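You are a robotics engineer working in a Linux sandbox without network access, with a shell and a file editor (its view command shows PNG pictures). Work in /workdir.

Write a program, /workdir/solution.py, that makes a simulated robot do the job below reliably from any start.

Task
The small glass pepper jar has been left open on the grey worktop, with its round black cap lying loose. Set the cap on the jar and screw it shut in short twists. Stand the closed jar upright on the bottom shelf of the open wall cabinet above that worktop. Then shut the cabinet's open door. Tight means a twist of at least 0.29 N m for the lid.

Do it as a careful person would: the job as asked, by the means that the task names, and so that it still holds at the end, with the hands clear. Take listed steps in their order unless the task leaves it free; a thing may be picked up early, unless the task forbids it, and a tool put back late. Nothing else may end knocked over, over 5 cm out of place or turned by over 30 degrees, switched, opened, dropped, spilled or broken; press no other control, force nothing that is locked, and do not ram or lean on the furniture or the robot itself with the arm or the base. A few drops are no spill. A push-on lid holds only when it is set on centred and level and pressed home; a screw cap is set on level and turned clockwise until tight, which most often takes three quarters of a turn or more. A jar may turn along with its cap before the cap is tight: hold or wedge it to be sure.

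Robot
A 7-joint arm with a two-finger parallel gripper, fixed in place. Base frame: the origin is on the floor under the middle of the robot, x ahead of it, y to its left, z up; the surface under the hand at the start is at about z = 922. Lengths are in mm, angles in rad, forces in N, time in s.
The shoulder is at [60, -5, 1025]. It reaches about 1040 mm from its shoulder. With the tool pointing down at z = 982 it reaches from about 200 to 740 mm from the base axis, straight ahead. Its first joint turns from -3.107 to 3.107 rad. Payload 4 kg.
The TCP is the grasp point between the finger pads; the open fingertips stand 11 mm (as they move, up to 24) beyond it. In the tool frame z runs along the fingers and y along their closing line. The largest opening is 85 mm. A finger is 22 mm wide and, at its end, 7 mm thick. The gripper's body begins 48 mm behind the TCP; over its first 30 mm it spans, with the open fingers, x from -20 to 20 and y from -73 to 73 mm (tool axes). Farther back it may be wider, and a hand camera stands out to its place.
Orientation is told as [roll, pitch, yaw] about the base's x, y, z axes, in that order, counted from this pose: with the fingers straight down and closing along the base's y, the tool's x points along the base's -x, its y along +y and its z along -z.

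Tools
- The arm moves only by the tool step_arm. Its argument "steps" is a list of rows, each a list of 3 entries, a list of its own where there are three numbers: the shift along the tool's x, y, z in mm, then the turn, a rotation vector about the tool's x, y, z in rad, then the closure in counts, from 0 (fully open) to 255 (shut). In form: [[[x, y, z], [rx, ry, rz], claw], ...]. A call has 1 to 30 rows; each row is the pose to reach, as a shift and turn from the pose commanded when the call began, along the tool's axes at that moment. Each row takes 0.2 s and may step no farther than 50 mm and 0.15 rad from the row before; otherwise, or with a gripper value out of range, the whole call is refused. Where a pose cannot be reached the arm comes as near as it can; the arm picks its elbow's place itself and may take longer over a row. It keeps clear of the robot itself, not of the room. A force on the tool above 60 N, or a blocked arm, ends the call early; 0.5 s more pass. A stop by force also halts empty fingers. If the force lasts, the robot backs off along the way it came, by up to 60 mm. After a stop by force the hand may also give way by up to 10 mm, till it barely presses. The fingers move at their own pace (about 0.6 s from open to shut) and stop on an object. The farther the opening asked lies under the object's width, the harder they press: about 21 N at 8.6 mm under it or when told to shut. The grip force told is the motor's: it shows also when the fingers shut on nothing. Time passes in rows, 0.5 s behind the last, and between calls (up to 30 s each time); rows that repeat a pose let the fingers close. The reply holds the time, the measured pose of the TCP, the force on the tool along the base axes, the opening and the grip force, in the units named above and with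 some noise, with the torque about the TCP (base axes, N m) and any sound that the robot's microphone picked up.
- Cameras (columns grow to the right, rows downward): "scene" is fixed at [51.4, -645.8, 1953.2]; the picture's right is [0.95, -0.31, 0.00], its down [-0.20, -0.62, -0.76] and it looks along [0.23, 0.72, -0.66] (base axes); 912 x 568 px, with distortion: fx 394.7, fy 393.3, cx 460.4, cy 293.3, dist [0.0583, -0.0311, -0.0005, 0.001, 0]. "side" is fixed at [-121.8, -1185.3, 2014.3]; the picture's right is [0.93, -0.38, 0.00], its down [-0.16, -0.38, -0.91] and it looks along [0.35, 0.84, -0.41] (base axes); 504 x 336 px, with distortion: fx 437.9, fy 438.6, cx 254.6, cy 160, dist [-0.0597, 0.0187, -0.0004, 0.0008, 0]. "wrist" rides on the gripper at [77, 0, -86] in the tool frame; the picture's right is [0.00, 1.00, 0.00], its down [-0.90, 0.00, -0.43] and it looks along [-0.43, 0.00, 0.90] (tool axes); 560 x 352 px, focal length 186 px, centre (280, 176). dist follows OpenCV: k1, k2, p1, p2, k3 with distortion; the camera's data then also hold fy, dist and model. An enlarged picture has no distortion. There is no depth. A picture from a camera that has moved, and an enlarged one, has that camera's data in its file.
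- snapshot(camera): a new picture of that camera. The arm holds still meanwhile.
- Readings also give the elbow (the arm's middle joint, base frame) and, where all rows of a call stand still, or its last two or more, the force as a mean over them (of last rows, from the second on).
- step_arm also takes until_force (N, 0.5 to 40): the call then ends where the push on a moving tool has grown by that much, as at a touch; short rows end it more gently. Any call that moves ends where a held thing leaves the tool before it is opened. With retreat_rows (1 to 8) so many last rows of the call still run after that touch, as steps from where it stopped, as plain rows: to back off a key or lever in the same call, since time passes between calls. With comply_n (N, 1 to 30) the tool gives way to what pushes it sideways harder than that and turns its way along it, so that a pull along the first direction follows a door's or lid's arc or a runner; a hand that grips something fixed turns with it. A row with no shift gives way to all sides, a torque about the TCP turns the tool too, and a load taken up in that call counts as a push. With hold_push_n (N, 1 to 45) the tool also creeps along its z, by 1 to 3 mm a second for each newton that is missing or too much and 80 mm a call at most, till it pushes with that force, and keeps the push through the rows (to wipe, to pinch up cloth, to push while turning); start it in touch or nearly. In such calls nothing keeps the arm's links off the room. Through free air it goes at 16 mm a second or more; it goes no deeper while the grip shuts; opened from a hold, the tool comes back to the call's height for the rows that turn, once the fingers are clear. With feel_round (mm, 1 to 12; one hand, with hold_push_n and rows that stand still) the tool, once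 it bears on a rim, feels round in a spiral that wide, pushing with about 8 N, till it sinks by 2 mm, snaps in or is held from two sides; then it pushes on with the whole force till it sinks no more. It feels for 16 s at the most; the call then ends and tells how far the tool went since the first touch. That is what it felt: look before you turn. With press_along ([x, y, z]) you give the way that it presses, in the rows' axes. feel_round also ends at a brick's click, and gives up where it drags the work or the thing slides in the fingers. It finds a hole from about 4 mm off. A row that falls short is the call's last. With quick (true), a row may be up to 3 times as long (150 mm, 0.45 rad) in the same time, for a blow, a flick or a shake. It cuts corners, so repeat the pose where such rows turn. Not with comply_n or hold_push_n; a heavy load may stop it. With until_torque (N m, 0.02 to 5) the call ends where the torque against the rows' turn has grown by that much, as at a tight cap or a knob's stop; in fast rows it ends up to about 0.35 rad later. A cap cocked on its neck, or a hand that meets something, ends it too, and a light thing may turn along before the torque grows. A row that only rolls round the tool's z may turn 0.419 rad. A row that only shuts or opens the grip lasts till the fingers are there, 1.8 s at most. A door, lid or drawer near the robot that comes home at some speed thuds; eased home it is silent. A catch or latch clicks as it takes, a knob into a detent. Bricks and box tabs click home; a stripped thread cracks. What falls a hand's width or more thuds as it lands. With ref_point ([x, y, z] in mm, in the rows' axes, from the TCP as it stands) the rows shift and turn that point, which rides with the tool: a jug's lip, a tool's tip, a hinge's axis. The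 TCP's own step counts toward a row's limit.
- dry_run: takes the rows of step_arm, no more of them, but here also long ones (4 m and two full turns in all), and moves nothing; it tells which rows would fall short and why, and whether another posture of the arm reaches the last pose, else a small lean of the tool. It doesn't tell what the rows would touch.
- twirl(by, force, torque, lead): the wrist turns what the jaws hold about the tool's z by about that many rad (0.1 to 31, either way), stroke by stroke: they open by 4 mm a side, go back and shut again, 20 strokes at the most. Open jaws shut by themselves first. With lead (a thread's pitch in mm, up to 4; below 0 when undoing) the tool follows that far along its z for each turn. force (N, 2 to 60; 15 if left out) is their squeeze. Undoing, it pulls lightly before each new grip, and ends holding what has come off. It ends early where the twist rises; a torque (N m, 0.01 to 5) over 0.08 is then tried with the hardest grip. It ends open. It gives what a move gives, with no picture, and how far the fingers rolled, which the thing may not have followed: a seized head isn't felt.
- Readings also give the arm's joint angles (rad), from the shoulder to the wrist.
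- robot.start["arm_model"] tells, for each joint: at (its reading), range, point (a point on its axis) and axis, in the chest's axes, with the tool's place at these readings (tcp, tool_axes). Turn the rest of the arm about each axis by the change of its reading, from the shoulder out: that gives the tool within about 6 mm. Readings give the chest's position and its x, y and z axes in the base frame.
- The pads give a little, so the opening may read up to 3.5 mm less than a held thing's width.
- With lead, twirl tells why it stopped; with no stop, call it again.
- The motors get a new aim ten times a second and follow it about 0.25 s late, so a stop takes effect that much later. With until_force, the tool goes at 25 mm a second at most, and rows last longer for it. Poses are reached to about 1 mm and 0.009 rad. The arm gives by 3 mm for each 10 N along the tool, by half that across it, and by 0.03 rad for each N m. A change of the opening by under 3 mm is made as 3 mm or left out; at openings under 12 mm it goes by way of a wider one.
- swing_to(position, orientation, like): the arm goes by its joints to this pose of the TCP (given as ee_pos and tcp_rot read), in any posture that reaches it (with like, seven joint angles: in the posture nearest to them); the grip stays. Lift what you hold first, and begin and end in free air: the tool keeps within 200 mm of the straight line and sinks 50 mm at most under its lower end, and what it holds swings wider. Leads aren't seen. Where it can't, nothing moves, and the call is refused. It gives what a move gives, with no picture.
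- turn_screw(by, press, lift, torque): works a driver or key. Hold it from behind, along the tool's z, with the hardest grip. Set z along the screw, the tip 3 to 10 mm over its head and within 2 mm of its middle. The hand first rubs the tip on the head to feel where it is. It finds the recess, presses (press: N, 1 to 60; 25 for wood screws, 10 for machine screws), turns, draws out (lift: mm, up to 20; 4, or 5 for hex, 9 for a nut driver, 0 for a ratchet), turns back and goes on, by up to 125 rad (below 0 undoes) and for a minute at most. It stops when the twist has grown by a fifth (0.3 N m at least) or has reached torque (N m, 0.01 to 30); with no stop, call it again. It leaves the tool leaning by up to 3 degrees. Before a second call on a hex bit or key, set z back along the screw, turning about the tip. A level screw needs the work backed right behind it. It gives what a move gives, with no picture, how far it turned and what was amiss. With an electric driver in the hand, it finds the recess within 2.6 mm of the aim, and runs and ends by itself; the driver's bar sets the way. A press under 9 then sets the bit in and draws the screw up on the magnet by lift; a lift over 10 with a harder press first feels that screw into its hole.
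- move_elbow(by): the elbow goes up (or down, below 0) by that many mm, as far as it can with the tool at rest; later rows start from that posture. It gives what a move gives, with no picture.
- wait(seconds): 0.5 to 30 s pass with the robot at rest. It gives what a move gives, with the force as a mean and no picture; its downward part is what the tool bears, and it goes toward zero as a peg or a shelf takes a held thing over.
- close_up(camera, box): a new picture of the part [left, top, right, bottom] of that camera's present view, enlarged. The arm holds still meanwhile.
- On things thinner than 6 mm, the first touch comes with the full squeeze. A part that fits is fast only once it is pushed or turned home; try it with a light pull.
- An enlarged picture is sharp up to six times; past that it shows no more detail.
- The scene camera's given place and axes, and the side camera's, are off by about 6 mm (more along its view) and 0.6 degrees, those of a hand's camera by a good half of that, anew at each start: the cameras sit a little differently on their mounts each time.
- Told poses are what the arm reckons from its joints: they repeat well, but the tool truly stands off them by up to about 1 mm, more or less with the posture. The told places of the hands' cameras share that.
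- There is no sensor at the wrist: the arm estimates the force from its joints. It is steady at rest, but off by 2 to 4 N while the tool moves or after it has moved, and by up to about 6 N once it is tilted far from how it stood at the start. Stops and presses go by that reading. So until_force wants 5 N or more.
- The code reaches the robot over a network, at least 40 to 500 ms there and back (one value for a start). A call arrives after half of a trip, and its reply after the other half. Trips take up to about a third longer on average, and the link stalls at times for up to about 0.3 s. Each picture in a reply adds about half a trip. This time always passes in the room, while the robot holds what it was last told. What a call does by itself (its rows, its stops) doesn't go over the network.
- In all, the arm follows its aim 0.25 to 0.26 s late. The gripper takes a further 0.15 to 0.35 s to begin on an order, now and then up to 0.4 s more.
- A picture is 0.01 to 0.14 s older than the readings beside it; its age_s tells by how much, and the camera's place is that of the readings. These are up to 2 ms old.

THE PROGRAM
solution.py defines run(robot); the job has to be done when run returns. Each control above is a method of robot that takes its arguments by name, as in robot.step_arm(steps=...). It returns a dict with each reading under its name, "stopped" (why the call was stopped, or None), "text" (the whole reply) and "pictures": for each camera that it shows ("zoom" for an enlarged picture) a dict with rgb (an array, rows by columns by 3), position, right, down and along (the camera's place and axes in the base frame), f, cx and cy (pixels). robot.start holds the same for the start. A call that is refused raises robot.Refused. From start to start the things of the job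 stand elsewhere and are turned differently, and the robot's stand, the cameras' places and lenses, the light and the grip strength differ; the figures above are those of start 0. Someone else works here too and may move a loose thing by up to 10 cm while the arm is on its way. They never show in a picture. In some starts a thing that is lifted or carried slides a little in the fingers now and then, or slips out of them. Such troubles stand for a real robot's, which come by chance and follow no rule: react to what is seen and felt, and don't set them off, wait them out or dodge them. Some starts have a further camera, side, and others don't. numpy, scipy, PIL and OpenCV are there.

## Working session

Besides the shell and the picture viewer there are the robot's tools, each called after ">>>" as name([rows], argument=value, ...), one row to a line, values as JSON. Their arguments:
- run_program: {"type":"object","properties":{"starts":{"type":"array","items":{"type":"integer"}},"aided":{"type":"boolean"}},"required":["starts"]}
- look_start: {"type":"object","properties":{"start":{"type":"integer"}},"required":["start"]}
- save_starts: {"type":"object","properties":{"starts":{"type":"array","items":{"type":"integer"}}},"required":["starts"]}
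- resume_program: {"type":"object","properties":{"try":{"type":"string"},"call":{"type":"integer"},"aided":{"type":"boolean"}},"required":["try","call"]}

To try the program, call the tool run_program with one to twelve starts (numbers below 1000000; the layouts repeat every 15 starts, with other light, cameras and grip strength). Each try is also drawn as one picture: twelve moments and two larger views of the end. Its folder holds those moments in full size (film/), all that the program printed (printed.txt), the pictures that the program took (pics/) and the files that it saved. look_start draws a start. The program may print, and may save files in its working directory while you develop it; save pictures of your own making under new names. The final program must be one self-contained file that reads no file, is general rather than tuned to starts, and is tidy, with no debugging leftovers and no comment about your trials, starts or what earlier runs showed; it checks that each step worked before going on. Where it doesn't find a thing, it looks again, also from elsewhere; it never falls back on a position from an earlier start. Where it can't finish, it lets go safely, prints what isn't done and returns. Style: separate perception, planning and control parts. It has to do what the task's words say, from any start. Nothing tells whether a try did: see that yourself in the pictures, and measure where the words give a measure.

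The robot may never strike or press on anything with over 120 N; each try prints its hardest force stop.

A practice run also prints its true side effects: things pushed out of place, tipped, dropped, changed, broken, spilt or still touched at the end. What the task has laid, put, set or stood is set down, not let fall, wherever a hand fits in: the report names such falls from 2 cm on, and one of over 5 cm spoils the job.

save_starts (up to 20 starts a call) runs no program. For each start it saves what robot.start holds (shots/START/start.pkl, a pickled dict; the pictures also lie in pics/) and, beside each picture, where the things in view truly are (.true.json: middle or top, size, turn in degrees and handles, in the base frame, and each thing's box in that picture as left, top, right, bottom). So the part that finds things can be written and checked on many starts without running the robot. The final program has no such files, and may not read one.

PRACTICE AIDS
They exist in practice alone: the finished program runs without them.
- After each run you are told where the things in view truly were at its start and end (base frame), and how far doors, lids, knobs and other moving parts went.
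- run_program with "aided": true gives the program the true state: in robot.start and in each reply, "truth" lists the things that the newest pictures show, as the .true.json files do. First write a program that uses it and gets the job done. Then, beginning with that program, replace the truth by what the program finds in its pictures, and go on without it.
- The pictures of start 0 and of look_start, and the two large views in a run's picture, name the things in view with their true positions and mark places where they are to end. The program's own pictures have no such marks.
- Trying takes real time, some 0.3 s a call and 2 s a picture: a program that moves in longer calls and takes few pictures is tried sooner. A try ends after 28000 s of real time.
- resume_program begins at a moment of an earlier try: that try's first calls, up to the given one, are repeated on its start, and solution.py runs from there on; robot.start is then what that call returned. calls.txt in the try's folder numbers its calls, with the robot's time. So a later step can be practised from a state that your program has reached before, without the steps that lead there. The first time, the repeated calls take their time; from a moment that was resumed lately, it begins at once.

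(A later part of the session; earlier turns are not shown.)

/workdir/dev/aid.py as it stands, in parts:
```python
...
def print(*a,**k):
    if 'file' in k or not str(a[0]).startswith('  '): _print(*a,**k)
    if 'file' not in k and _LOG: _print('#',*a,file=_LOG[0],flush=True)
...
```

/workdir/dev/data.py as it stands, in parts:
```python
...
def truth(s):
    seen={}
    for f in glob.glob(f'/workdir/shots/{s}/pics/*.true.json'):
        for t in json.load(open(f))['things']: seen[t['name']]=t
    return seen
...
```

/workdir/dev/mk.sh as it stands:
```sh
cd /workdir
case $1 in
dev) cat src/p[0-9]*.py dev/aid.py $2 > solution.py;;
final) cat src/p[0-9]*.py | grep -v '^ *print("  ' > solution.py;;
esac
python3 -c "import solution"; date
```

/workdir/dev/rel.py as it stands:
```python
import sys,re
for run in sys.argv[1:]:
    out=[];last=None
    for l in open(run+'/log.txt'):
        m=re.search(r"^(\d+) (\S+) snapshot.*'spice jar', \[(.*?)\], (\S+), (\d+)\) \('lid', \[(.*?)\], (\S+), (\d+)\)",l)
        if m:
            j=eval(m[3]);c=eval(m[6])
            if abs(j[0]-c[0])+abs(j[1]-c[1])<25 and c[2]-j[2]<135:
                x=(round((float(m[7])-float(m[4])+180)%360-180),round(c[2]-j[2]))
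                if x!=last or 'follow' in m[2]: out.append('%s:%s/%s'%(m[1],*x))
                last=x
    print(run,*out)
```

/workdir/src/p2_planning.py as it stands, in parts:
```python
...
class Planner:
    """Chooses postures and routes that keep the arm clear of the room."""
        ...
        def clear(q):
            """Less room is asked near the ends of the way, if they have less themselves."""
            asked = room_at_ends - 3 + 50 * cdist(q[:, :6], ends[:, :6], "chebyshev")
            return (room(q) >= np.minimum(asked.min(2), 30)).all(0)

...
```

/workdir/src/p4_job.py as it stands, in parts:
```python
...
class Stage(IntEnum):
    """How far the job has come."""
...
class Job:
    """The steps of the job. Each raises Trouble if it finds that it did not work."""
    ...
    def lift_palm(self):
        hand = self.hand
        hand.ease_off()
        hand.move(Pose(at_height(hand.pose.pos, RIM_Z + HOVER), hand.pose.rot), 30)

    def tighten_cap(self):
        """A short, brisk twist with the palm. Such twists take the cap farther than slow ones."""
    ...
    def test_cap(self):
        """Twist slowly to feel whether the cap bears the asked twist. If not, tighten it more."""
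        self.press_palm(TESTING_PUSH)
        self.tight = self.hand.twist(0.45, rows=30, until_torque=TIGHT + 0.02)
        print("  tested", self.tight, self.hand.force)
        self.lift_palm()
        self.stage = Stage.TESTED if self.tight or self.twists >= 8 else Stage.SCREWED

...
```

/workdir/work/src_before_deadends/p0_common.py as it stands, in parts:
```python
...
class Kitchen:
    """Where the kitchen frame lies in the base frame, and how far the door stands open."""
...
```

View /workdir/runs/063_start616/film.png

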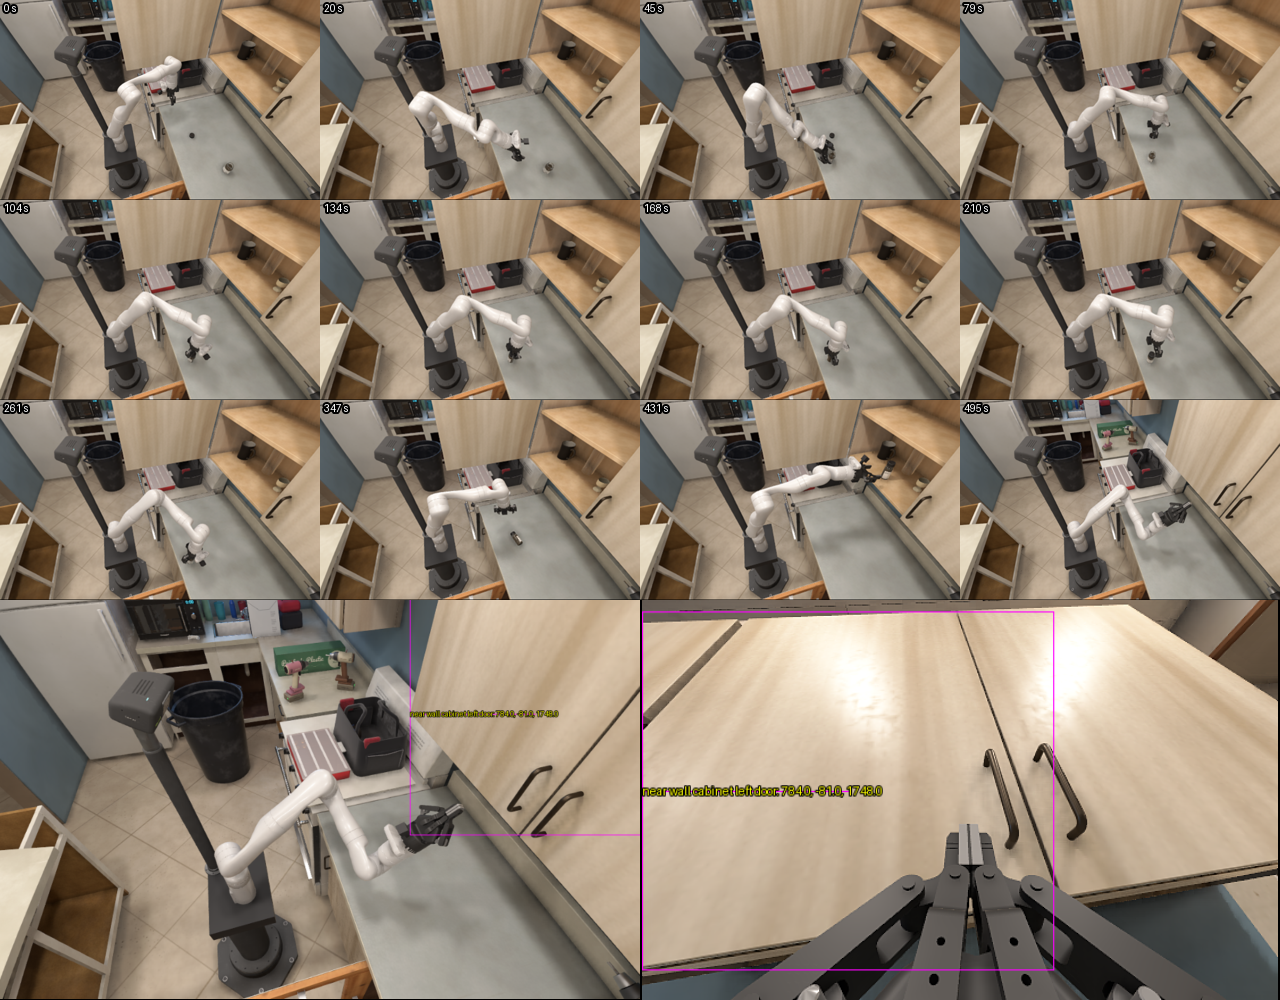

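```bash
cd /workdir && python3 dev/rel.py runs/058_*; grep -h "^#   \(tested\|twisted\|palm\)\|Trouble" runs/062_start512/log.txt; grep "test_cap/twist\|tighten_cap/twist" runs/062_start512/log.txt | cut -c1-250; echo; for r in runs/062_*; do echo $r $(grep -c "^#   twisted" $r/log.txt) $(grep "^#   tested" $r/log.txt | awk '{print $3}'); done; for r in runs/0[2-5]*; do s=${r##*start}; if [ $((s%15)) = 2 ] && [ -f $r/log.txt ]; then python3 dev/rel.py $r; fi; done; bash dev/mk.sh dev
```

```text
runs/058_start511 46:149/120 76:-95/45 97:-106/45 116:-111/45 137:-113/45 155:-116/45 179:-115/45 181:-115/45 187:-115/44 193:-115/45
runs/058_start526 46:148/120 76:-95/45 95:-110/45 114:-112/45 133:-114/45 152:-115/45 177:-115/45
#   palm at 976.5 [-3.   2.4 47.4]
#   twisted [ 0.1  4.  50.5]
#   palm at 976.4 [-4.7  2.5 46.7]
#   twisted [ 0.3  2.1 49.3]
#   palm at 976.3 [-4.2  3.  46.8]
#   twisted [ 0.3  1.7 52.1]
#   palm at 976.2 [-2.9  3.1 46.6]
#   twisted [ 1.6 -0.1 50.6]
#   palm at 976.2 [-5.3  1.8 55.1]
#   tested False [-1.2  3.4 52.3]
#   palm at 976.5 [-5.1  2.7 46.6]
#   twisted [-0.9  1.3 48.9]
#   palm at 976.1 [-2.6  0.  54.8]
#   tested True [-1.8  2.5  1.4]
92 next_step/tighten_cap/twist t 160.4 p [525.9, -247.2, 976.1] F [0.1, 4.0, 50.5] M [-0.1, -0.38, 0.34] w 84.7 0.1 q [ 0.04  0.72  1.02  1.33 -0.6   1.41 -0.23]  
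110 next_step/tighten_cap/twist t 183.1 p [526.6, -249.6, 976.1] F [0.3, 2.1, 49.3] M [0.08, -0.31, 0.31] w 84.7 0.0 q [ 0.04  0.74  1.05  1.32 -0.63  1.43 -0.21]  
130 next_step/tighten_cap/twist t 207.6 p [526.4, -252.8, 975.9] F [0.3, 1.7, 52.1] M [-0.15, -0.07, 0.28] w 84.7 0.0 q [ 0.04  0.74  1.06  1.31 -0.63  1.44 -0.21]  
149 next_step/tighten_cap/twist t 230.8 p [527.0, -256.1, 976.0] F [1.6, -0.1, 50.6] M [-0.26, -0.24, 0.22] w 84.7 0.0 q [ 0.03  0.75  1.06  1.3  -0.64  1.44 -0.2 ]  
168 next_step/test_cap/twist t 263.5 p [529.9, -256.9, 976.3] F [-1.2, 3.4, 52.3] M [0.01, 0.05, 0.17] w 84.7 0.0 q [-0.38  0.59  0.21  1.28 -0.12  1.28  0.15]  
186 next_step/tighten_cap/twist t 284.5 p [530.0, -259.2, 976.0] F [-0.9, 1.3, 48.9] M [0.02, -0.04, 0.17] w 84.7 0.0 q [-0.05  0.71  0.9   1.28 -0.55  1.41 -0.29]  
209 next_step/test_cap/twist t 310.4 p [531.5, -260.7, 977.3] F [-1.8, 2.5, 1.4] M [-0.26, -0.18, 0.17] w 84.7 0.0 q [-0.53  0.6  -0.04  1.25  0.02  1.29  0.48]  stopped in row 3: the torque grew by the amount asked; the commanded pose is now the mea

runs/062_start512 5 False True
runs/062_start513 4 True
runs/062_start514 5 False True
runs/062_start515 4 True
runs/062_start516 4 True
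runs/062_start517 4 True
runs/062_start518 4 True
runs/062_start519 4 True
runs/062_start520 4 True
runs/062_start521 4 True
runs/062_start541 4 True
runs/062_start556 4 True
runs/026_start2
runs/027_start2
runs/028_start2
runs/029_start107 54:39/126 62:39/48 72:39/47 76:39/47 89:38/47 98:38/47 111:39/47
runs/030_start107 38:39/126 75:156/45 102:144/45 129:142/45 156:143/45 186:142/45
runs/033_start107 2:143/45
runs/043_start302 45:41/119 76:157/45 118:146/45 120:146/45 126:145/44 132:146/45
runs/053_start407 45:42/120 75:158/45 94:145/45 113:139/45 133:139/45 152:137/45 177:137/45 194:137/45 200:138/44 206:138/45
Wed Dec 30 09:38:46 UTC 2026
```

>>> run_program(starts=[512,602,600], aided=true)

```text
start 512: the program ran to its end; ended at 352 s after 215 calls; force stops 0; side effects: none; picture: runs/064_start512/film.png
truly, at the start (base frame, mm): spice jar middle [693.0, -249.0, 972.0], turned -29.0 degrees; near wall cabinet left door middle [398.0, 287.0, 1748.0], turned to 90.0 degrees (shut 0.0, open 100.0); lid middle [500.0, -50.0, 931.0], turned 0.0 degrees; near base cabinet drawer middle [562.0, 2.0, 772.0], slid to 0.0 (shut 0.0, open 360.0)
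truly, at the end (base frame, mm): spice jar middle [772.0, 11.0, 1432.0], turned -10.0 degrees; near wall cabinet left door middle [684.0, 19.0, 1748.0], turned to -0.0 degrees (shut 0.0, open 100.0); lid middle [772.0, 11.0, 1477.0], turned 130.0 degrees; egg cup middle [878.0, -131.0, 1413.0], turned -69.0 degrees; tall glass middle [934.0, 12.0, 1457.0], turned -110.0 degrees
truly, parts that move: near wall cabinet left door turns from 0 (shut) to 100 (open) degrees: 90 at the start, -0 to 90 on the way, -0 at the end; near base cabinet drawer slides from 0 (shut) to 360 (open) mm: 0 at the start, 0 to 0 on the way, 0 at the end; impact driver chuck turns from 0 (shut) to 360 (open) degrees: 0 at the start, 0 to 0 on the way, 0 at the end; impact driver trigger slides from 0 (shut) to 7 (open) mm: -0 at the start, -0 to -0 on the way, -0 at the end; impact driver direction switch turns from 0 (shut) to 50 (open) degrees: 0 at the start, 0 to 0 on the way, 0 at the end
The job is done.

start 602: the program ran to its end; ended at 402 s after 238 calls; force stops 0; side effects: none; picture: runs/064_start602/film.png
truly, at the start (base frame, mm): spice jar middle [693.0, -249.0, 972.0], turned -29.0 degrees; near wall cabinet left door middle [398.0, 287.0, 1748.0], turned to 90.0 degrees (shut 0.0, open 100.0); lid middle [500.0, -50.0, 931.0], turned 0.0 degrees; near base cabinet drawer middle [562.0, 2.0, 772.0], slid to 0.0 (shut 0.0, open 360.0)
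truly, at the end (base frame, mm): spice jar middle [775.0, 7.0, 1432.0], turned -75.0 degrees; near wall cabinet left door middle [684.0, 19.0, 1748.0], turned to -0.0 degrees (shut 0.0, open 100.0); lid middle [775.0, 7.0, 1477.0], turned 55.0 degrees
truly, parts that move: near wall cabinet left door turns from 0 (shut) to 100 (open) degrees: 90 at the start, -0 to 90 on the way, -0 at the end; near base cabinet drawer slides from 0 (shut) to 360 (open) mm: 0 at the start, 0 to 0 on the way, 0 at the end; impact driver chuck turns from 0 (shut) to 360 (open) degrees: 0 at the start, 0 to 0 on the way, 0 at the end; impact driver trigger slides from 0 (shut) to 7 (open) mm: -0 at the start, -0 to -0 on the way, -0 at the end
Trouble: stopped in row 2: the held thing left the tool; the commanded pose is now the measured one
The job is done.

start 600: the program ran to its end; ended at 361 s after 221 calls; force stops 0; side effects: none; picture: runs/064_start600/film.png
truly, at the start (base frame, mm): spice jar middle [615.0, -54.0, 972.0], turned -155.0 degrees; near wall cabinet left door middle [448.0, 237.0, 1748.0], turned to 90.0 degrees (shut 0.0, open 100.0); lid middle [550.0, -100.0, 931.0], turned 0.0 degrees; near base cabinet drawer middle [612.0, -48.0, 772.0], slid to 0.0 (shut 0.0, open 360.0)
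truly, at the end (base frame, mm): spice jar middle [821.0, -48.0, 1432.0], turned -147.0 degrees; near wall cabinet left door middle [734.0, -31.0, 1748.0], turned to -0.0 degrees (shut 0.0, open 100.0); lid middle [821.0, -48.0, 1477.0], turned 133.0 degrees; tall glass middle [984.0, -38.0, 1457.0], turned -110.0 degrees
truly, parts that move: near wall cabinet left door turns from 0 (shut) to 100 (open) degrees: 90 at the start, -0 to 90 on the way, -0 at the end; near base cabinet drawer slides from 0 (shut) to 360 (open) mm: 0 at the start, 0 to 0 on the way, 0 at the end; impact driver chuck turns from 0 (shut) to 360 (open) degrees: 0 at the start, 0 to 0 on the way, 0 at the end
The job is done.
```

```bash
cd /workdir && cp work/final_v2.py solution.py; python3 dev/rel.py runs/064_*; for r in runs/064_*; do echo $r; grep -h "^#   tested" $r/log.txt; grep "test_cap/twist" $r/log.txt | cut -c1-250; done
```

```text
runs/064_start512 46:42/120 76:156/45 96:147/45 116:142/45 136:141/45 155:140/45 180:140/45
runs/064_start600 48:-169/120 78:-59/45 97:-75/45 117:-76/45 137:-78/45 157:-80/45 179:-81/45 181:-81/45 187:-80/44 194:-80/45
runs/064_start602 46:34/123 62:-22/47 67:-22/47 95:150/45 116:141/45 137:137/45 157:131/45 177:130/45 201:129/45 203:129/45 209:130/44 215:130/45
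runs/064_start512
#   tested True [-1.6  2.3  2.8]
171 next_step/test_cap/twist t 249.4 p [526.3, -261.3, 977.2] F [-1.6, 2.3, 2.8] M [-0.34, -0.12, 0.04] w 84.7 0.1 q [-0.46  0.58  0.1   1.28 -0.06  1.28  0.55]  stopped in row 3: the torque grew by the amount asked; the commanded pose is now the mea
runs/064_start600
#   tested True [-2.5  0.7  2. ]
173 next_step/test_cap/twist t 258.4 p [593.3, -237.1, 977.5] F [-2.5, 0.7, 2.0] M [0.13, -0.42, 0.03] w 85.1 0.1 q [-0.41  0.71  0.03  1.05 -0.02  1.38  0.51]  stopped in row 3: the torque grew by the amount asked; the commanded pose is now the meas
runs/064_start602
#   tested True [0.7 0.8 5.1]
194 next_step/test_cap/twist t 299.4 p [554.4, -257.6, 977.5] F [0.7, 0.8, 5.1] M [-0.1, 0.16, 0.02] w 85.1 0.1 q [-0.43  0.64  0.1   1.17 -0.06  1.33  0.28]  stopped in row 19: the torque grew by the amount asked; the commanded pose is now the measu
```

```bash
cd /workdir && grep -n "spin_cap_down/move\|follow_jar/look" runs/062_start512/log.txt | cut -c1-90 | head -12; sed -n 72,80p runs/062_start512/calls.txt; echo; ls runs/063_start602/pics | grep wrist.png | tr '\n' ' '; cat > /tmp/probe.py <<'EOF'
def run(robot):
    r = robot.snapshot(camera="wrist")
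    T = {t["name"]: t for t in r["truth"]}
    j, c = T["spice jar"], T["lid"]
    print("rel", (c["yaw"] - j["yaw"] + 180) % 360 - 180, c["centre"], j["centre"], c["yaw"], j["yaw"])
EOF
cp /tmp/probe.py solution.py
```

```text
24:14 follow_jar/look/look snapshot wrist 
101:74 next_step/spin_cap_down/move t 142.6 p [523.8, -246.0, 1100.1] F [-0.3, 1.7, -1.4] 
105:76 follow_jar/look/look snapshot wrist 
131:96 follow_jar/look/look snapshot wrist 
155:114 follow_jar/look/look snapshot wrist 
181:134 follow_jar/look/look snapshot wrist 
206:153 follow_jar/look/look snapshot wrist 
231:172 follow_jar/look/look snapshot wrist 
255:190 follow_jar/look/look snapshot wrist 
290:218 follow_jar/look/look snapshot wrist 
72 137.6 s step_arm
73 139.6 s step_arm
74 142.6 s step_arm
75 143.7 s swing_to
76 143.8 s snapshot
77 145.3 s close_up
78 147.5 s step_arm
79 148.3 s step_arm
80 150.0 s step_arm

000_wrist.png 002_wrist.png 008_wrist.png 014_wrist.png 017_wrist.png 035_wrist.png 039_wrist.png 044_wrist.png 048_wrist.png 052_wrist.png 057_wrist.png 067_wrist.png 076_wrist.png 114_wrist.png 135_wrist.png 156_wrist.png 176_wrist.png 196_wrist.png 221_wrist.png 223_wrist.png 236_wrist.png 261_wrist.png 
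```

>>> resume_program(try="062_start512", call=75, aided=true)

```text
start 512: the program ran to its end; ended at 144 s after 1 calls; force stops 0; side effects: none; picture: runs/065_start512/film.png
truly, at the start (base frame, mm): spice jar middle [693.0, -249.0, 972.0], turned -29.0 degrees; near wall cabinet left door middle [398.0, 287.0, 1748.0], turned to 90.0 degrees (shut 0.0, open 100.0); lid middle [500.0, -50.0, 931.0], turned 0.0 degrees; near base cabinet drawer middle [562.0, 2.0, 772.0], slid to 0.0 (shut 0.0, open 360.0)
truly, at the end (base frame, mm): spice jar middle [525.0, -249.0, 972.0], turned -113.0 degrees; near wall cabinet left door middle [398.0, 287.0, 1748.0], turned to 90.0 degrees (shut 0.0, open 100.0); lid middle [525.0, -249.0, 1017.0], turned 46.0 degrees; near base cabinet drawer middle [562.0, 2.0, 772.0], slid to 0.0 (shut 0.0, open 360.0)
truly, parts that move: near wall cabinet left door turns from 0 (shut) to 100 (open) degrees: 90 at the start, 90 to 90 on the way, 90 at the end; near base cabinet drawer slides from 0 (shut) to 360 (open) mm: 0 at the start, 0 to 0 on the way, 0 at the end; impact driver chuck turns from 0 (shut) to 360 (open) degrees: 0 at the start, 0 to 0 on the way, 0 at the end; impact driver trigger slides from 0 (shut) to 7 (open) mm: -0 at the start, -0 to -0 on the way, -0 at the end
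rel 159.0 [525.0, -249.0, 1017.0] [525.0, -249.0, 972.0] 46.0 -113.0
```

>>> resume_program(try="063_start602", call=75, aided=true)

```text
start 602: the program ran to its end; ended at 127 s after 1 calls; force stops 0; side effects: none; picture: runs/066_start602/film.png
truly, at the start (base frame, mm): spice jar middle [693.0, -249.0, 972.0], turned -29.0 degrees; near wall cabinet left door middle [398.0, 287.0, 1748.0], turned to 90.0 degrees (shut 0.0, open 100.0); lid middle [500.0, -50.0, 931.0], turned 0.0 degrees; near base cabinet drawer middle [562.0, 2.0, 772.0], slid to 0.0 (shut 0.0, open 360.0)
truly, at the end (base frame, mm): spice jar middle [529.0, -252.0, 972.0], turned -61.0 degrees; near wall cabinet left door middle [398.0, 287.0, 1748.0], turned to 90.0 degrees (shut 0.0, open 100.0); lid middle [529.0, -252.0, 1018.0], turned -127.0 degrees; near base cabinet drawer middle [562.0, 2.0, 772.0], slid to 0.0 (shut 0.0, open 360.0)
truly, parts that move: near wall cabinet left door turns from 0 (shut) to 100 (open) degrees: 90 at the start, 90 to 90 on the way, 90 at the end; near base cabinet drawer slides from 0 (shut) to 360 (open) mm: 0 at the start, 0 to 0 on the way, 0 at the end; impact driver chuck turns from 0 (shut) to 360 (open) degrees: 0 at the start, 0 to 0 on the way, 0 at the end; impact driver trigger slides from 0 (shut) to 7 (open) mm: -0 at the start, -0 to -0 on the way, -0 at the end
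rel -66.0 [529.0, -252.0, 1018.0] [529.0, -252.0, 972.0] -127.0 -61.0
```

```bash
cd /workdir && cp work/final_v2.py solution.py; sed -n 60,80p runs/063_start602/calls.txt; ls work dev
```

```text
60 99.5 s step_arm
61 100.7 s step_arm
62 100.8 s snapshot
63 100.9 s close_up
64 101.9 s close_up
65 103.4 s step_arm
66 107.0 s step_arm
67 109.0 s step_arm
68 111.7 s step_arm
69 113.7 s step_arm
70 116.9 s step_arm
71 117.7 s step_arm
72 119.6 s step_arm
73 122.5 s step_arm
74 124.3 s step_arm
75 127.3 s step_arm
76 128.1 s step_arm
77 129.6 s step_arm
78 132.4 s step_arm
79 134.4 s step_arm
80 137.4 s step_arm
dev:
aid.py
base.py
data.py
ds.py
e1.py
e2.py
e3.py
e4.py
e5.py
e6.py
e7.py
e8.py
e9.py
k1.py
k10.py
k2.py
k3.py
k4.py
k5.py
k6.py
k7.py
k8.py
k9.py
kin.py
lib.py
logs.py
mk.sh
mont.py
ortho.py
pl.py
rel.py
t1.py
t10.py
t11.py
t2.py
t3.py
t4.py
t5.py
t6.py
t7.py
t8.py
t9.py
truth_eyes.py
v1.py
v2.py
v3.py
v4.py
v5.py
v6.py
v7.py
v8.py
v9.py
w1.py
w2.py
w3.py
w4.py
w5.py
w6.py
w7.py
x1.py
x2.py
x3.py
x4.py
x5.py
x6.py
x7.py
x8.py
y1.py
y2.py
y3.py
y4.py
z1.py
z2.py
z3.py
z4.py
z5.py
z6.py

work:
a.png
a.txt
b.txt
edge.png
final_v1.py
final_v2.py
kplaces.pkl
m.png
o0.txt
o1.txt
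scene0.png
scene1.png
scene2.png
scene3.png
src_before_brisk
src_before_deadends
src_before_depth
src_before_recovery
wrist.png
```

```bash
cd /workdir && grep -l "quick" dev/*.py; ls -t dev/*.py | head -30 | tr '\n' ' '; echo; for f in $(grep -l "quick\|rows=3\|rows=2" dev/*.py); do echo "=== $f"; head -50 $f; done | head -220; for r in runs/057_* runs/063_*; do echo -n "${r##*start}:$(wc -l < $r/calls.txt) "; done; echo; grep -c "tested False" runs/0[45]*/log.txt | grep -v ":0"
```

```text
dev/z3.py
dev/k1.py dev/k10.py dev/k9.py dev/k8.py dev/k7.py dev/k6.py dev/k5.py dev/k4.py dev/k3.py dev/k2.py dev/ds.py dev/w7.py dev/w6.py dev/z6.py dev/z5.py dev/z4.py dev/z3.py dev/z2.py dev/z1.py dev/y4.py dev/y3.py dev/w4.py dev/w5.py dev/w3.py dev/w2.py dev/y2.py dev/y1.py dev/w1.py dev/aid.py dev/rel.py 
=== dev/z3.py
def _run(robot):
    job=Job(robot); h=job.hand; Z=np.zeros(3)
    k=job.kitchen=job.eyes.kitchen=Kitchen(725,246,0.0); job.planner=Planner(job.arm,k)
    def tr():
        robot.snapshot(camera='wrist'); j=robot.truth['spice jar']; l=robot.truth['lid']
        job.jar=np.array(j['centre'][:2]); return (l['yaw']-j['yaw']+180)%360-180
    tr(); az=job.radial(job.jar)+0.5
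    def gauge():
        h.move(top_down(job.jar,PALM_Z+40,az),25); tr()
        h.settle(top_down(job.jar,PALM_Z+18,az)); h.grip(SHUT); A=[]
        for i in range(7):
            h.step([(Z,[0,0,np.radians(2+1/7)])]); A.append(tr())
        h.grip(OPEN); h.move(top_down(job.jar,PALM_Z+30,az),25); tr()
        return round(float(np.mean(A)),2)
    def press(push):
        h.settle(top_down(job.jar,PALM_Z+7,az)); h.feel(-14*UP)
        for _ in range(14):
            if h.force[2]<push-4: h.bear_down(push)
    def trial(name,push,fn):
        try:
            press(push); F=fn(push); h.ease_off()
        except Trouble as t: F=str(t)[:60]
        h.move(shifted(h.pose,25*UP),15)
        print(name,push,gauge(),F)
    def steps(spin,n):
        def fn(push):
            F=[]
            for _ in range(n): h.bear_down(push,spin); F.append(h.force[2])
            return np.round([np.mean(F),np.max(F)],1)
        return fn
    def long(spin,n):
        def fn(push):
            for _ in range(4): h.bear_down(push,0.06)
            f=h.force
            h.step([(Z,[0,0,spin*i]) for i in range(1,n+1)],pressing=True)
            return f,h.force
        return fn
    def quick(spin,n):
        def fn(push):
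            F=[]
            for _ in range(n):
                h.bear_down(push); h.step([(Z,[0,0,spin])],pressing=True,quick=True); F.append(h.force[2])
            return np.round([np.mean(F),np.max(F)],1)
        return fn
    def loosen():
        nonlocal az
        az-=1.0
        trial('  loosen',56,steps(-0.4,1))
        az+=1.0
    trial('0.15',56,steps(0.15,8)); trial('0.15',56,steps(0.15,8))
500:216 501:215 502:212 503:210 504:211 505:216 506:214 507:213 508:213 509:210 510:226 511:219 600:221 601:218 602:225 603:218 604:219 605:218 606:218 612:221 613:215 614:218 616:253 618:216 
```

```bash
cd /workdir && for r in runs/04[4-9]* runs/05[0-2]*; do echo "== $r"; head -c 1500 $r/printed.txt; done 2>/dev/null | cut -c1-220 | head -150
```

```text
== runs/044_start310
cap 1 mu [-0.14 -0.3  -0.35 -0.35 -0.35 -0.35 -0.34 -0.47 -0.51] N 26.4 s [0.98 0.55 1.08 2.59] z 944.5
cap -1 mu [-0.2   0.01  0.19  0.36  0.38  0.4   0.42  0.42  0.48] N 24.6 s [-1.47 -2.   -2.24 -2.14] z 944.7
cap 1 mu [ 0.23 -0.   -0.16 -0.38 -0.52 -0.56 -0.65 -0.54 -0.63] N 24.8 s [0.29 0.55 3.43 0.75] z 944.6
cap -1 mu [-0.4  -0.21  0.01  0.24  0.35  0.38  0.51  0.61  0.62] N 25.1 s [-0.1  -0.12 -0.41 -0.71] z 944.7
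jar 1 mu [-0.3  -0.32 -0.28 -0.28 -0.34 -0.3  -0.37 -0.34 -0.3 ] N 24.6 s [3.12 1.18 1.46 3.25] z 956.3
jar -1 mu [-0.01  0.34  0.3   0.33  0.3   0.37  0.29  0.29  0.27] N 24.3 s [-1.58 -2.5  -1.22 -1.89] z 955.8
jar 1 mu [-0.07 -0.33 -0.36 -0.31 -0.34 -0.36 -0.38 -0.32 -0.31] N 25.1 s [1.42 1.53 2.73 2.25] z 955.9
jar -1 mu [0.05 0.25 0.25 0.24 0.3  0.32 0.28 0.34 0.32] N 24.6 s [-2.33 -2.64 -0.84 -2.25] z 955.4
== runs/045_start310
0.001 [0.32 0.24 0.17 0.19 0.22 0.25 0.22 0.15 0.28] [ 9.  8.  9. 18.  8.  9.  9.  9.]
0.002 [0.28 0.23 0.2  0.24 0.25 0.11 0.21 0.14 0.21] [17. 26. 18. 17. 26. 17. 18. 26.]
0.003 [0.21 0.24 0.32 0.18 0.14 0.16 0.   0.13 0.29] [26. 27. 36. 26. 28. 35. 26. 28.]
0.005 [0.29 0.2  0.1  0.23 0.33 0.26 0.15 0.03 0.16] [54. 54. 44. 52. 46. 52. 54. 44.]
0.008 [0.16 0.2  0.04 0.18 0.13 0.09 0.11 0.18 0.16] [79. 15. 26. 18. 28. 17. 26. 17.]
0.015 [0.16 0.22 0.13 0.25 0.08 0.23 0.19 0.16 0.29] [23. 16. 16. 20. 16. 17. 24. 16.]
0.04 [0.29 0.27 0.27 0.25 0.21 0.19 0.22 0.17 0.04] [10. 14. 13. 14.  9. 14.  9. 15.]
0.1 -1.0
0.1 -8.0
0.4 -2.4
0.4 4.0
ring(h.pose.rot[:,1]); t=h.reading['clock']; h.reading=robot.wait(seconds=1); print(d,round(1000*(a-bearing(h.pose.rot[:,1])),1))
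    ~~~~~~^^^^^^^^^^^^^^^^^^^^^^^^^^^^^
  File "solution.py", line 1066, in step
    self.reading = self.robot.step_arm(steps=steps, **options)
                   ~~~~~~~~~~~~~~~~~~~^^^^^^^^^^^^^^^^^^^^^^^^
  File "solution.py", line 1581, in call
    try: r=getattr(s._r,name)(**k)
           ~~~~~~~~~~~~~~~~~~^^^^^
           ~~~~~~~~~~~~^^
Refused: row 1 steps farther than a row can; nothing moved

== runs/046_start311
[3.9 1.1 4.6] 101.0 -106.0 0
True [ 781.2  -45.4 1307.9]
under 1 mu [-0.2  -0.34 -0.33 -0.3  -0.38 -0.3  -0.35 -0.32 -0.37 -0.31] N 24.3 s [0.  3.2 0.1 4.2] z 1308.8
under -1 mu [-0.14  0.03  0.19  0.26  0.2   0.27  0.29  0.2   0.25  0.31] N 23.9 s [-0.3 -6.3 -0.1 -0.2] z 1309.3
under 1 mu [ 0.16  0.05 -0.12 -0.23 -0.27 -0.27 -0.32 -0.27 -0.35 -0.29] N 24.3 s [0.1 4.6 0.1 3.9] z 1309.6
[3.7 0.  2.4] 91.0 -106.0 0
True [ 795.4  -45.2 1430.1]
shelf 1 mu [-0.11 -0.21 -0.34 -0.42 -0.42 -0.39 -0.34 -0.39 -0.42 -0.47] N 19.2 s [0.3 0.1 1.9 0.1] z 1418.0
shelf -1 mu [-0.25 -0.09  0.07  0.22  0.28  0.34  0.36  0.43  0.35  0.4 ] N 23.9 s [-0.1 -0.3 -5.2 -0.1] z 1409.6
shelf 1 mu [ 0.28  0.16  0.01 -0.12 -0.19 -0.26 -0.31 -0.37 -0.32 -0.3 ] N 19.8 s [0.  0.2 7.6 1.5] z 1400.7
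[ 2.8  0.3 31.2] 104.0 -106.0 0
4.1 1400.7; 8.3 1400.7; 12.0 1400.8; 14.9 1400.8; 17.9 1400.6; 20.7 1400.4; 24.2 1400.2; 24.9 1398.6; 28.6 1398.6; 31.2 1398.5; 34.8 1398.4; 38.2 1398.3; 41.7 1398.0; 44.2 1397.9; [ 4.4 -0.6 34. ] 105.0 -107.0 0
== runs/047_start0
-300 [(-30, np.float64(946.0)), (0, np.float64(945.8)), (12, np.float64(940.3)), (24, np.float64(930.9)), (36, np.float64(930.9)), (48, np.float64(945.2)), (60, np.float64(950.8)), (75, np.float64(950.9)), (90, np.float6
-200 [(-30, np.float64(946.0)), (0, np.float64(945.8)), (12, np.float64(940.1)), (24, np.float64(931.0)), (36, np.float64(931.0)), (48, np.float64(945.3)), (60, np.float64(951.0)), (75, np.float64(951.0)), (90, np.float6
== runs/048_start311
start -95.14
steps 20 -96.14 [19.6 21.2]
steps 30 -98.57 [29.8 31. ]
steps 40 -101.14 [39.6 40.9]
steps 48 -103.57 [47.3 48.4]
steps 56.5 -106.43 [56.1 57.1]
steps 56.5 -106.43 [56.2 58.2]
steps 56.5 -106.43 [56.2 57.6]
slow 56.5 -106.71 (array([-2.3,  4.1, 56.2]), array([ 5.7,  1.4, 56.5]))
fine 56.5 -106.29 [56.1 57.7]
fast 55 -107.57 (array([-1.1, -0.2, 54.2]), array([-0.8, -1.5, 56.5]))
fast 55 -108.0 [54.1 55. ]
steps 56.5 -108.0 [56.1 57.8]
== runs/049_start311
0.15 56 -106.0 [55.5 56.7]
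0.15 56 -106.14 [55.3 57.4]
0.25 56 -107.86 stopped in row 1: the force on the tool passed its limit at 
0.25 56 -107.71 [56.1 58.7]
0.4 56 -109.0 [56.4 57.8]
0.4 56 -108.57 [55. 56.]
n
    h.bear_down(push); h.step([(Z,[0,0,spin])],pressing=True,quick=True); F.append(h.force[2])
                       ~~~~~~^^^^^^^^^^^^^^^^^^^^^^^^^^^^^^^^^^^^^^^^^^^
  File "solution.py", line 1066, in step
    self.reading = self.robot.step_arm(steps=steps, **options)
                   ~~~~~~~~~~~~~~~~~~~^^^^^^^^^^^^^^^^^^^^^^^^
  File "solution.py", line 1581, in call
    try: r=getattr(s._r,name)(**k)
           ~~~~~~~~~~~~~~~~~~^^^^^
           ~~~~~~~~~~~~^^
Refused: row 1 steps farther than a row can; nothing moved

== runs/050_start311
air 0.03 [1, 1, 1, 0, 1, 1]
air 0.06 [0, 0, 0, 0, 0, 1]
air 0.09 [0, 0, 0, 0, 0, 0]
air 0.12 [0, 0, 0, 0, 0, 0]
brisk 55 -105.43 [(54.1, 53.8, 0.32), (54.2, 54.4, 0.3), (54.1, 55.4, 0.21)]
brisk 55 -105.43 [(54.5, 54.6, 0.31), (54.9, 55.1, 0.19), (54.9, 54.4, 0.32)]
brisk 55 -105.43 [(54.4, 55.1, 0.22), (54.9, 55.2, 0.31), (55.3, 55.5, 0.3)]
load 0.3 [1, 0, 0, 0, 1, 0]
load 0.34 [0, 0, 1, 1, 0, 1]
load 0.38 [0, 0, 0, 0, 0, 0]
load 0.42 [0, 0, 0, 0, 0, 0]
load 0.46 [0, 0, 0, 0, 0, 0]
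-106.57
== runs/051_start311
A slow 40 -101.43 (array([-0.  ,  0.72, 39.4 ]), array([ 0.6, -0.3, 39.7,  0.1, -0.2, 40.2, -0.6, -0.8, 39.6]))
loose -101.0 B 0.4 40 -109.14 (array([-0.13, -0.27, 39.33]), array([-0.6,  0.2, 36.4,  0.9, -0.7, 38.7, -0.7, -0.3, 42.9]))
loose -109.0 C pure null 40 -109.14 (array([-0.2 ,  0.53, 40.43]), array([ 0.4,  1.6, 39.6, -0.6,  0.4, 40.6, -0.4, -0.4, 41.1]))
loose -110.0 D long 40 -110.71 (array([ 1.5,  0. , 41.6]), array([ 1.5,  0. , 41.6]))
loose -111.0 E side 40 -111.0 (array([ 1.64, -0.33, 39.66]), array([ 1. , -1.3, 39.6,  1.9, -1.2, 42. ,  2.1, -1.6, 40.2]))
loose -111.0 F lean 40 -110.86 (array([ 1.07, -0.17, 39.57]), array([ 0.4, -1.1, 41.2,  2.9, -2.2, 39.6, -0.5, -0.7, 38.9]))
loose -111.0 G 0.4 null 40 -111.0 (array([ 0.3 ,  0.57, 39.  ]), array([ 0.1,  0.6, 38.8,  1.3,  0.5, 38.7, -0.5,  0.6, 39.5]))
loose -111.0 H pure raw 40 -111.29 (array([ 0.  ,  0.77, 39.37]), array([-0.6,  1. , 39.8,  0. ,  1.2, 38.6,  0.6,  0.1, 39.7]))
loose -111.0 B 0.4 40 -111.43 (array([ 0.4 ,  0.33, 40.37]), array([ 1.4,  1. , 40.6, -0.4, -0.9, 39.7,  0.2,  0.9, 40.8]))
loose -111.0 A slow 40 -111.29 (array([-0.28,  0.43, 39.56]), array([-1.5,  0.7, 39.2, -1.7,  1.8, 39.9,  0.9,  0.5, 39.8]))
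loose -111.0 == runs/052_start311
slow 56 -106.0 (array([-0.37,  0.33, 55.47]), array([ 1.6, -0.7, 55.3,  1.2,  1.4, 56.9,  1.5, -0.6, 56. ]))
D 40 -109.43 (array([ 1.4, -1.4, 43.2]), array([ 1.4, -1.4, 43.2]))
D 40 -112.71 (array([ 2. ,  0.9, 42.6]), array([ 2. ,  0.9, 42.6]))
D 40 -114.86 (array([-1.4, -1.4, 42.8]), array([-1.4, -1.4, 42.8]))
D 40 -115.0 (array([-0.4,  0.1, 41.1]), array([-0.4,  0.1, 41.1]))
B 40 -115.0 (array([ 0.67,  1.6 , 40.53]), array([ 1.6,  2. , 39.2, -0.3,  2.2, 40.8,  0.7,  0.6, 41.6]))
B 40 -115.57 (array([ 0.57,  2.3 , 39.33]), array([ 0.4,  2.7, 38.6,  0.5,  2.5, 39.3,  0.8,  1.7, 40.1]))
B 40 -115.86 (array([ 0.1 ,  0.03, 39.9 ]), array([-0.2,  2.2, 39. ,  0.4, -0.6, 38.8,  0.1, -1.5, 41.9]))
D 50 -116.0 (array([ 1.7, -1.5, 51.8]), array([ 1.7, -1.5, 51.8]))
D 50 -116.43 (array([ 1. , -2. , 52.4]), array([ 1. , -2. , 52.4]))
D 50 -117.71 (array([-0.8,  2. , 51.2]), array([-0.8,  2. , 51.2]))
B 50 -119.0 (array([ 0.33,  0.  , 49.3 ]), array([ 0.6,  1.2, 46.2, -0.8,  1.3, 49.9,  1.2, -2.5, 51.8]))
B 50 -119.14 (array([ 0.47, -1.03, 49.77]), array([ 0.2, -0.4, 47.6,  1.5, -1.9, 50.3, -0.3, -0.8, 51.4]))
B 50 -119.71 (array([ 1.43, -0.43, 48.73]), array([ 1.7,  0.9, 46.5,  1.1, -0.5, 48.3,  1.5, -1.7, 51.4]))
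```

```bash
cd /workdir && grep -h "^#   survey" runs/062_start512/log.txt runs/062_start514/log.txt; grep -h "^#   cap " runs/062_start512/log.txt | tail -1; grep -n "spin_cap_down/move" runs/062_start514/log.txt | cut -c1-60; cat > dev/q1.py <<'EOF'
def _run(robot):
    job=Job(robot); h=job.hand
    k=job.kitchen=job.eyes.kitchen=Kitchen(675,296,0.0); job.planner=Planner(job.arm,k)
    job.stage=Stage.SCREWED
    A=[]
    def tr():
        robot.snapshot(camera='wrist'); j=robot.truth['spice jar']; l=robot.truth['lid']
        job.jar=np.array(j['centre'][:2]); A.append(int((l['yaw']-j['yaw'])%360))
    job.follow_jar=tr
    tr(); A.clear()
    T=[]
    for step in PLAN:
        try:
            if step=='t': job.test_cap(); T.append(job.tight)
            else: job.tighten_cap()
        except Trouble as t:
            print('trouble',t); job.lift_palm()
    tr()
    print(PLAN,[A[0]-a for a in A[1:]],T,job.jar)
PLAN='ttbbbbbbbbbbt'
EOF
bash dev/mk.sh dev dev/q1.py
```

```text
#   survey [ 695.61 -247.58] [497.58 -45.55] [667.11 302.17   0.  ] 0.009999999999999998 0
#   survey [ 569.58 -470.94] [ 422.87 -354.51] [ 790.25 -233.35    0.  ] -0.7885714285714287 0
#   cap [498.86 -48.84 922.  ] [ 1.02 -0.39  2.35] [ 0.04  0.06 -0.04] 0.96
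104:77 next_step/spin_cap_down/move t 174.4 p [532.7, -277.8
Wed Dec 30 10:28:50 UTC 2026
```

```bash
cd /workdir && sed -i 's/Kitchen(675,296,0.0)/Kitchen(673,298,0.0)/' dev/q1.py && bash dev/mk.sh dev dev/q1.py
```

```text
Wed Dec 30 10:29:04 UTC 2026
```

>>> resume_program(try="062_start512", call=75, aided=true)

```text
start 512: the program ran to its end; ended at 434 s after 243 calls; force stops 0; side effects: none; picture: runs/067_start512/film.png
truly, at the start (base frame, mm): spice jar middle [693.0, -249.0, 972.0], turned -29.0 degrees; near wall cabinet left door middle [398.0, 287.0, 1748.0], turned to 90.0 degrees (shut 0.0, open 100.0); lid middle [500.0, -50.0, 931.0], turned 0.0 degrees; near base cabinet drawer middle [562.0, 2.0, 772.0], slid to 0.0 (shut 0.0, open 360.0)
truly, at the end (base frame, mm): spice jar middle [542.0, -287.0, 972.0], turned -87.0 degrees; near wall cabinet left door middle [398.0, 287.0, 1748.0], turned to 90.0 degrees (shut 0.0, open 100.0); lid middle [542.0, -287.0, 1017.0], turned 60.0 degrees; impact driver chuck middle [862.0, -566.0, 1120.0], turned to 0.0 degrees (shut 0.0, open 360.0); near base cabinet drawer middle [562.0, 2.0, 772.0], slid to 0.0 (shut 0.0, open 360.0)
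truly, parts that move: near wall cabinet left door turns from 0 (shut) to 100 (open) degrees: 90 at the start, 90 to 90 on the way, 90 at the end; near base cabinet drawer slides from 0 (shut) to 360 (open) mm: 0 at the start, 0 to 0 on the way, 0 at the end; impact driver chuck turns from 0 (shut) to 360 (open) degrees: 0 at the start, 0 to 0 on the way, 0 at the end
ttbbbbbbbbbbt [12, 12, 12, 12, 12, 12, 12, 12, 12, 13, 12, 13, 12] [False, True, True] [ 542. -287.]
```

```bash
cd /workdir && sed -i "s/^PLAN=.*/PLAN='bbbbbbbbbbt'/" dev/q1.py && bash dev/mk.sh dev dev/q1.py
```

```text
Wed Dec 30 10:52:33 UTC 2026
```

>>> resume_program(try="062_start512", call=75, aided=true)

```text
start 512: the program ran to its end; ended at 386 s after 207 calls; force stops 0; side effects: none; picture: runs/068_start512/film.png
truly, at the start (base frame, mm): spice jar middle [693.0, -249.0, 972.0], turned -29.0 degrees; near wall cabinet left door middle [398.0, 287.0, 1748.0], turned to 90.0 degrees (shut 0.0, open 100.0); lid middle [500.0, -50.0, 931.0], turned 0.0 degrees; near base cabinet drawer middle [562.0, 2.0, 772.0], slid to 0.0 (shut 0.0, open 360.0)
truly, at the end (base frame, mm): spice jar middle [537.0, -280.0, 972.0], turned -60.0 degrees; near wall cabinet left door middle [398.0, 287.0, 1748.0], turned to 90.0 degrees (shut 0.0, open 100.0); lid middle [537.0, -280.0, 1017.0], turned 87.0 degrees; impact driver chuck middle [862.0, -566.0, 1120.0], turned to 0.0 degrees (shut 0.0, open 360.0); near base cabinet drawer middle [562.0, 2.0, 772.0], slid to 0.0 (shut 0.0, open 360.0)
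truly, parts that move: near wall cabinet left door turns from 0 (shut) to 100 (open) degrees: 90 at the start, 90 to 90 on the way, 90 at the end; near base cabinet drawer slides from 0 (shut) to 360 (open) mm: 0 at the start, 0 to 0 on the way, 0 at the end; impact driver chuck turns from 0 (shut) to 360 (open) degrees: 0 at the start, 0 to 0 on the way, 0 at the end
bbbbbbbbbbt [11, 11, 11, 12, 11, 11, 11, 11, 12, 11, 12] [True] [ 537. -280.]
```

```bash
cd /workdir && cp work/final_v2.py solution.py
```

```text
(no output)
```

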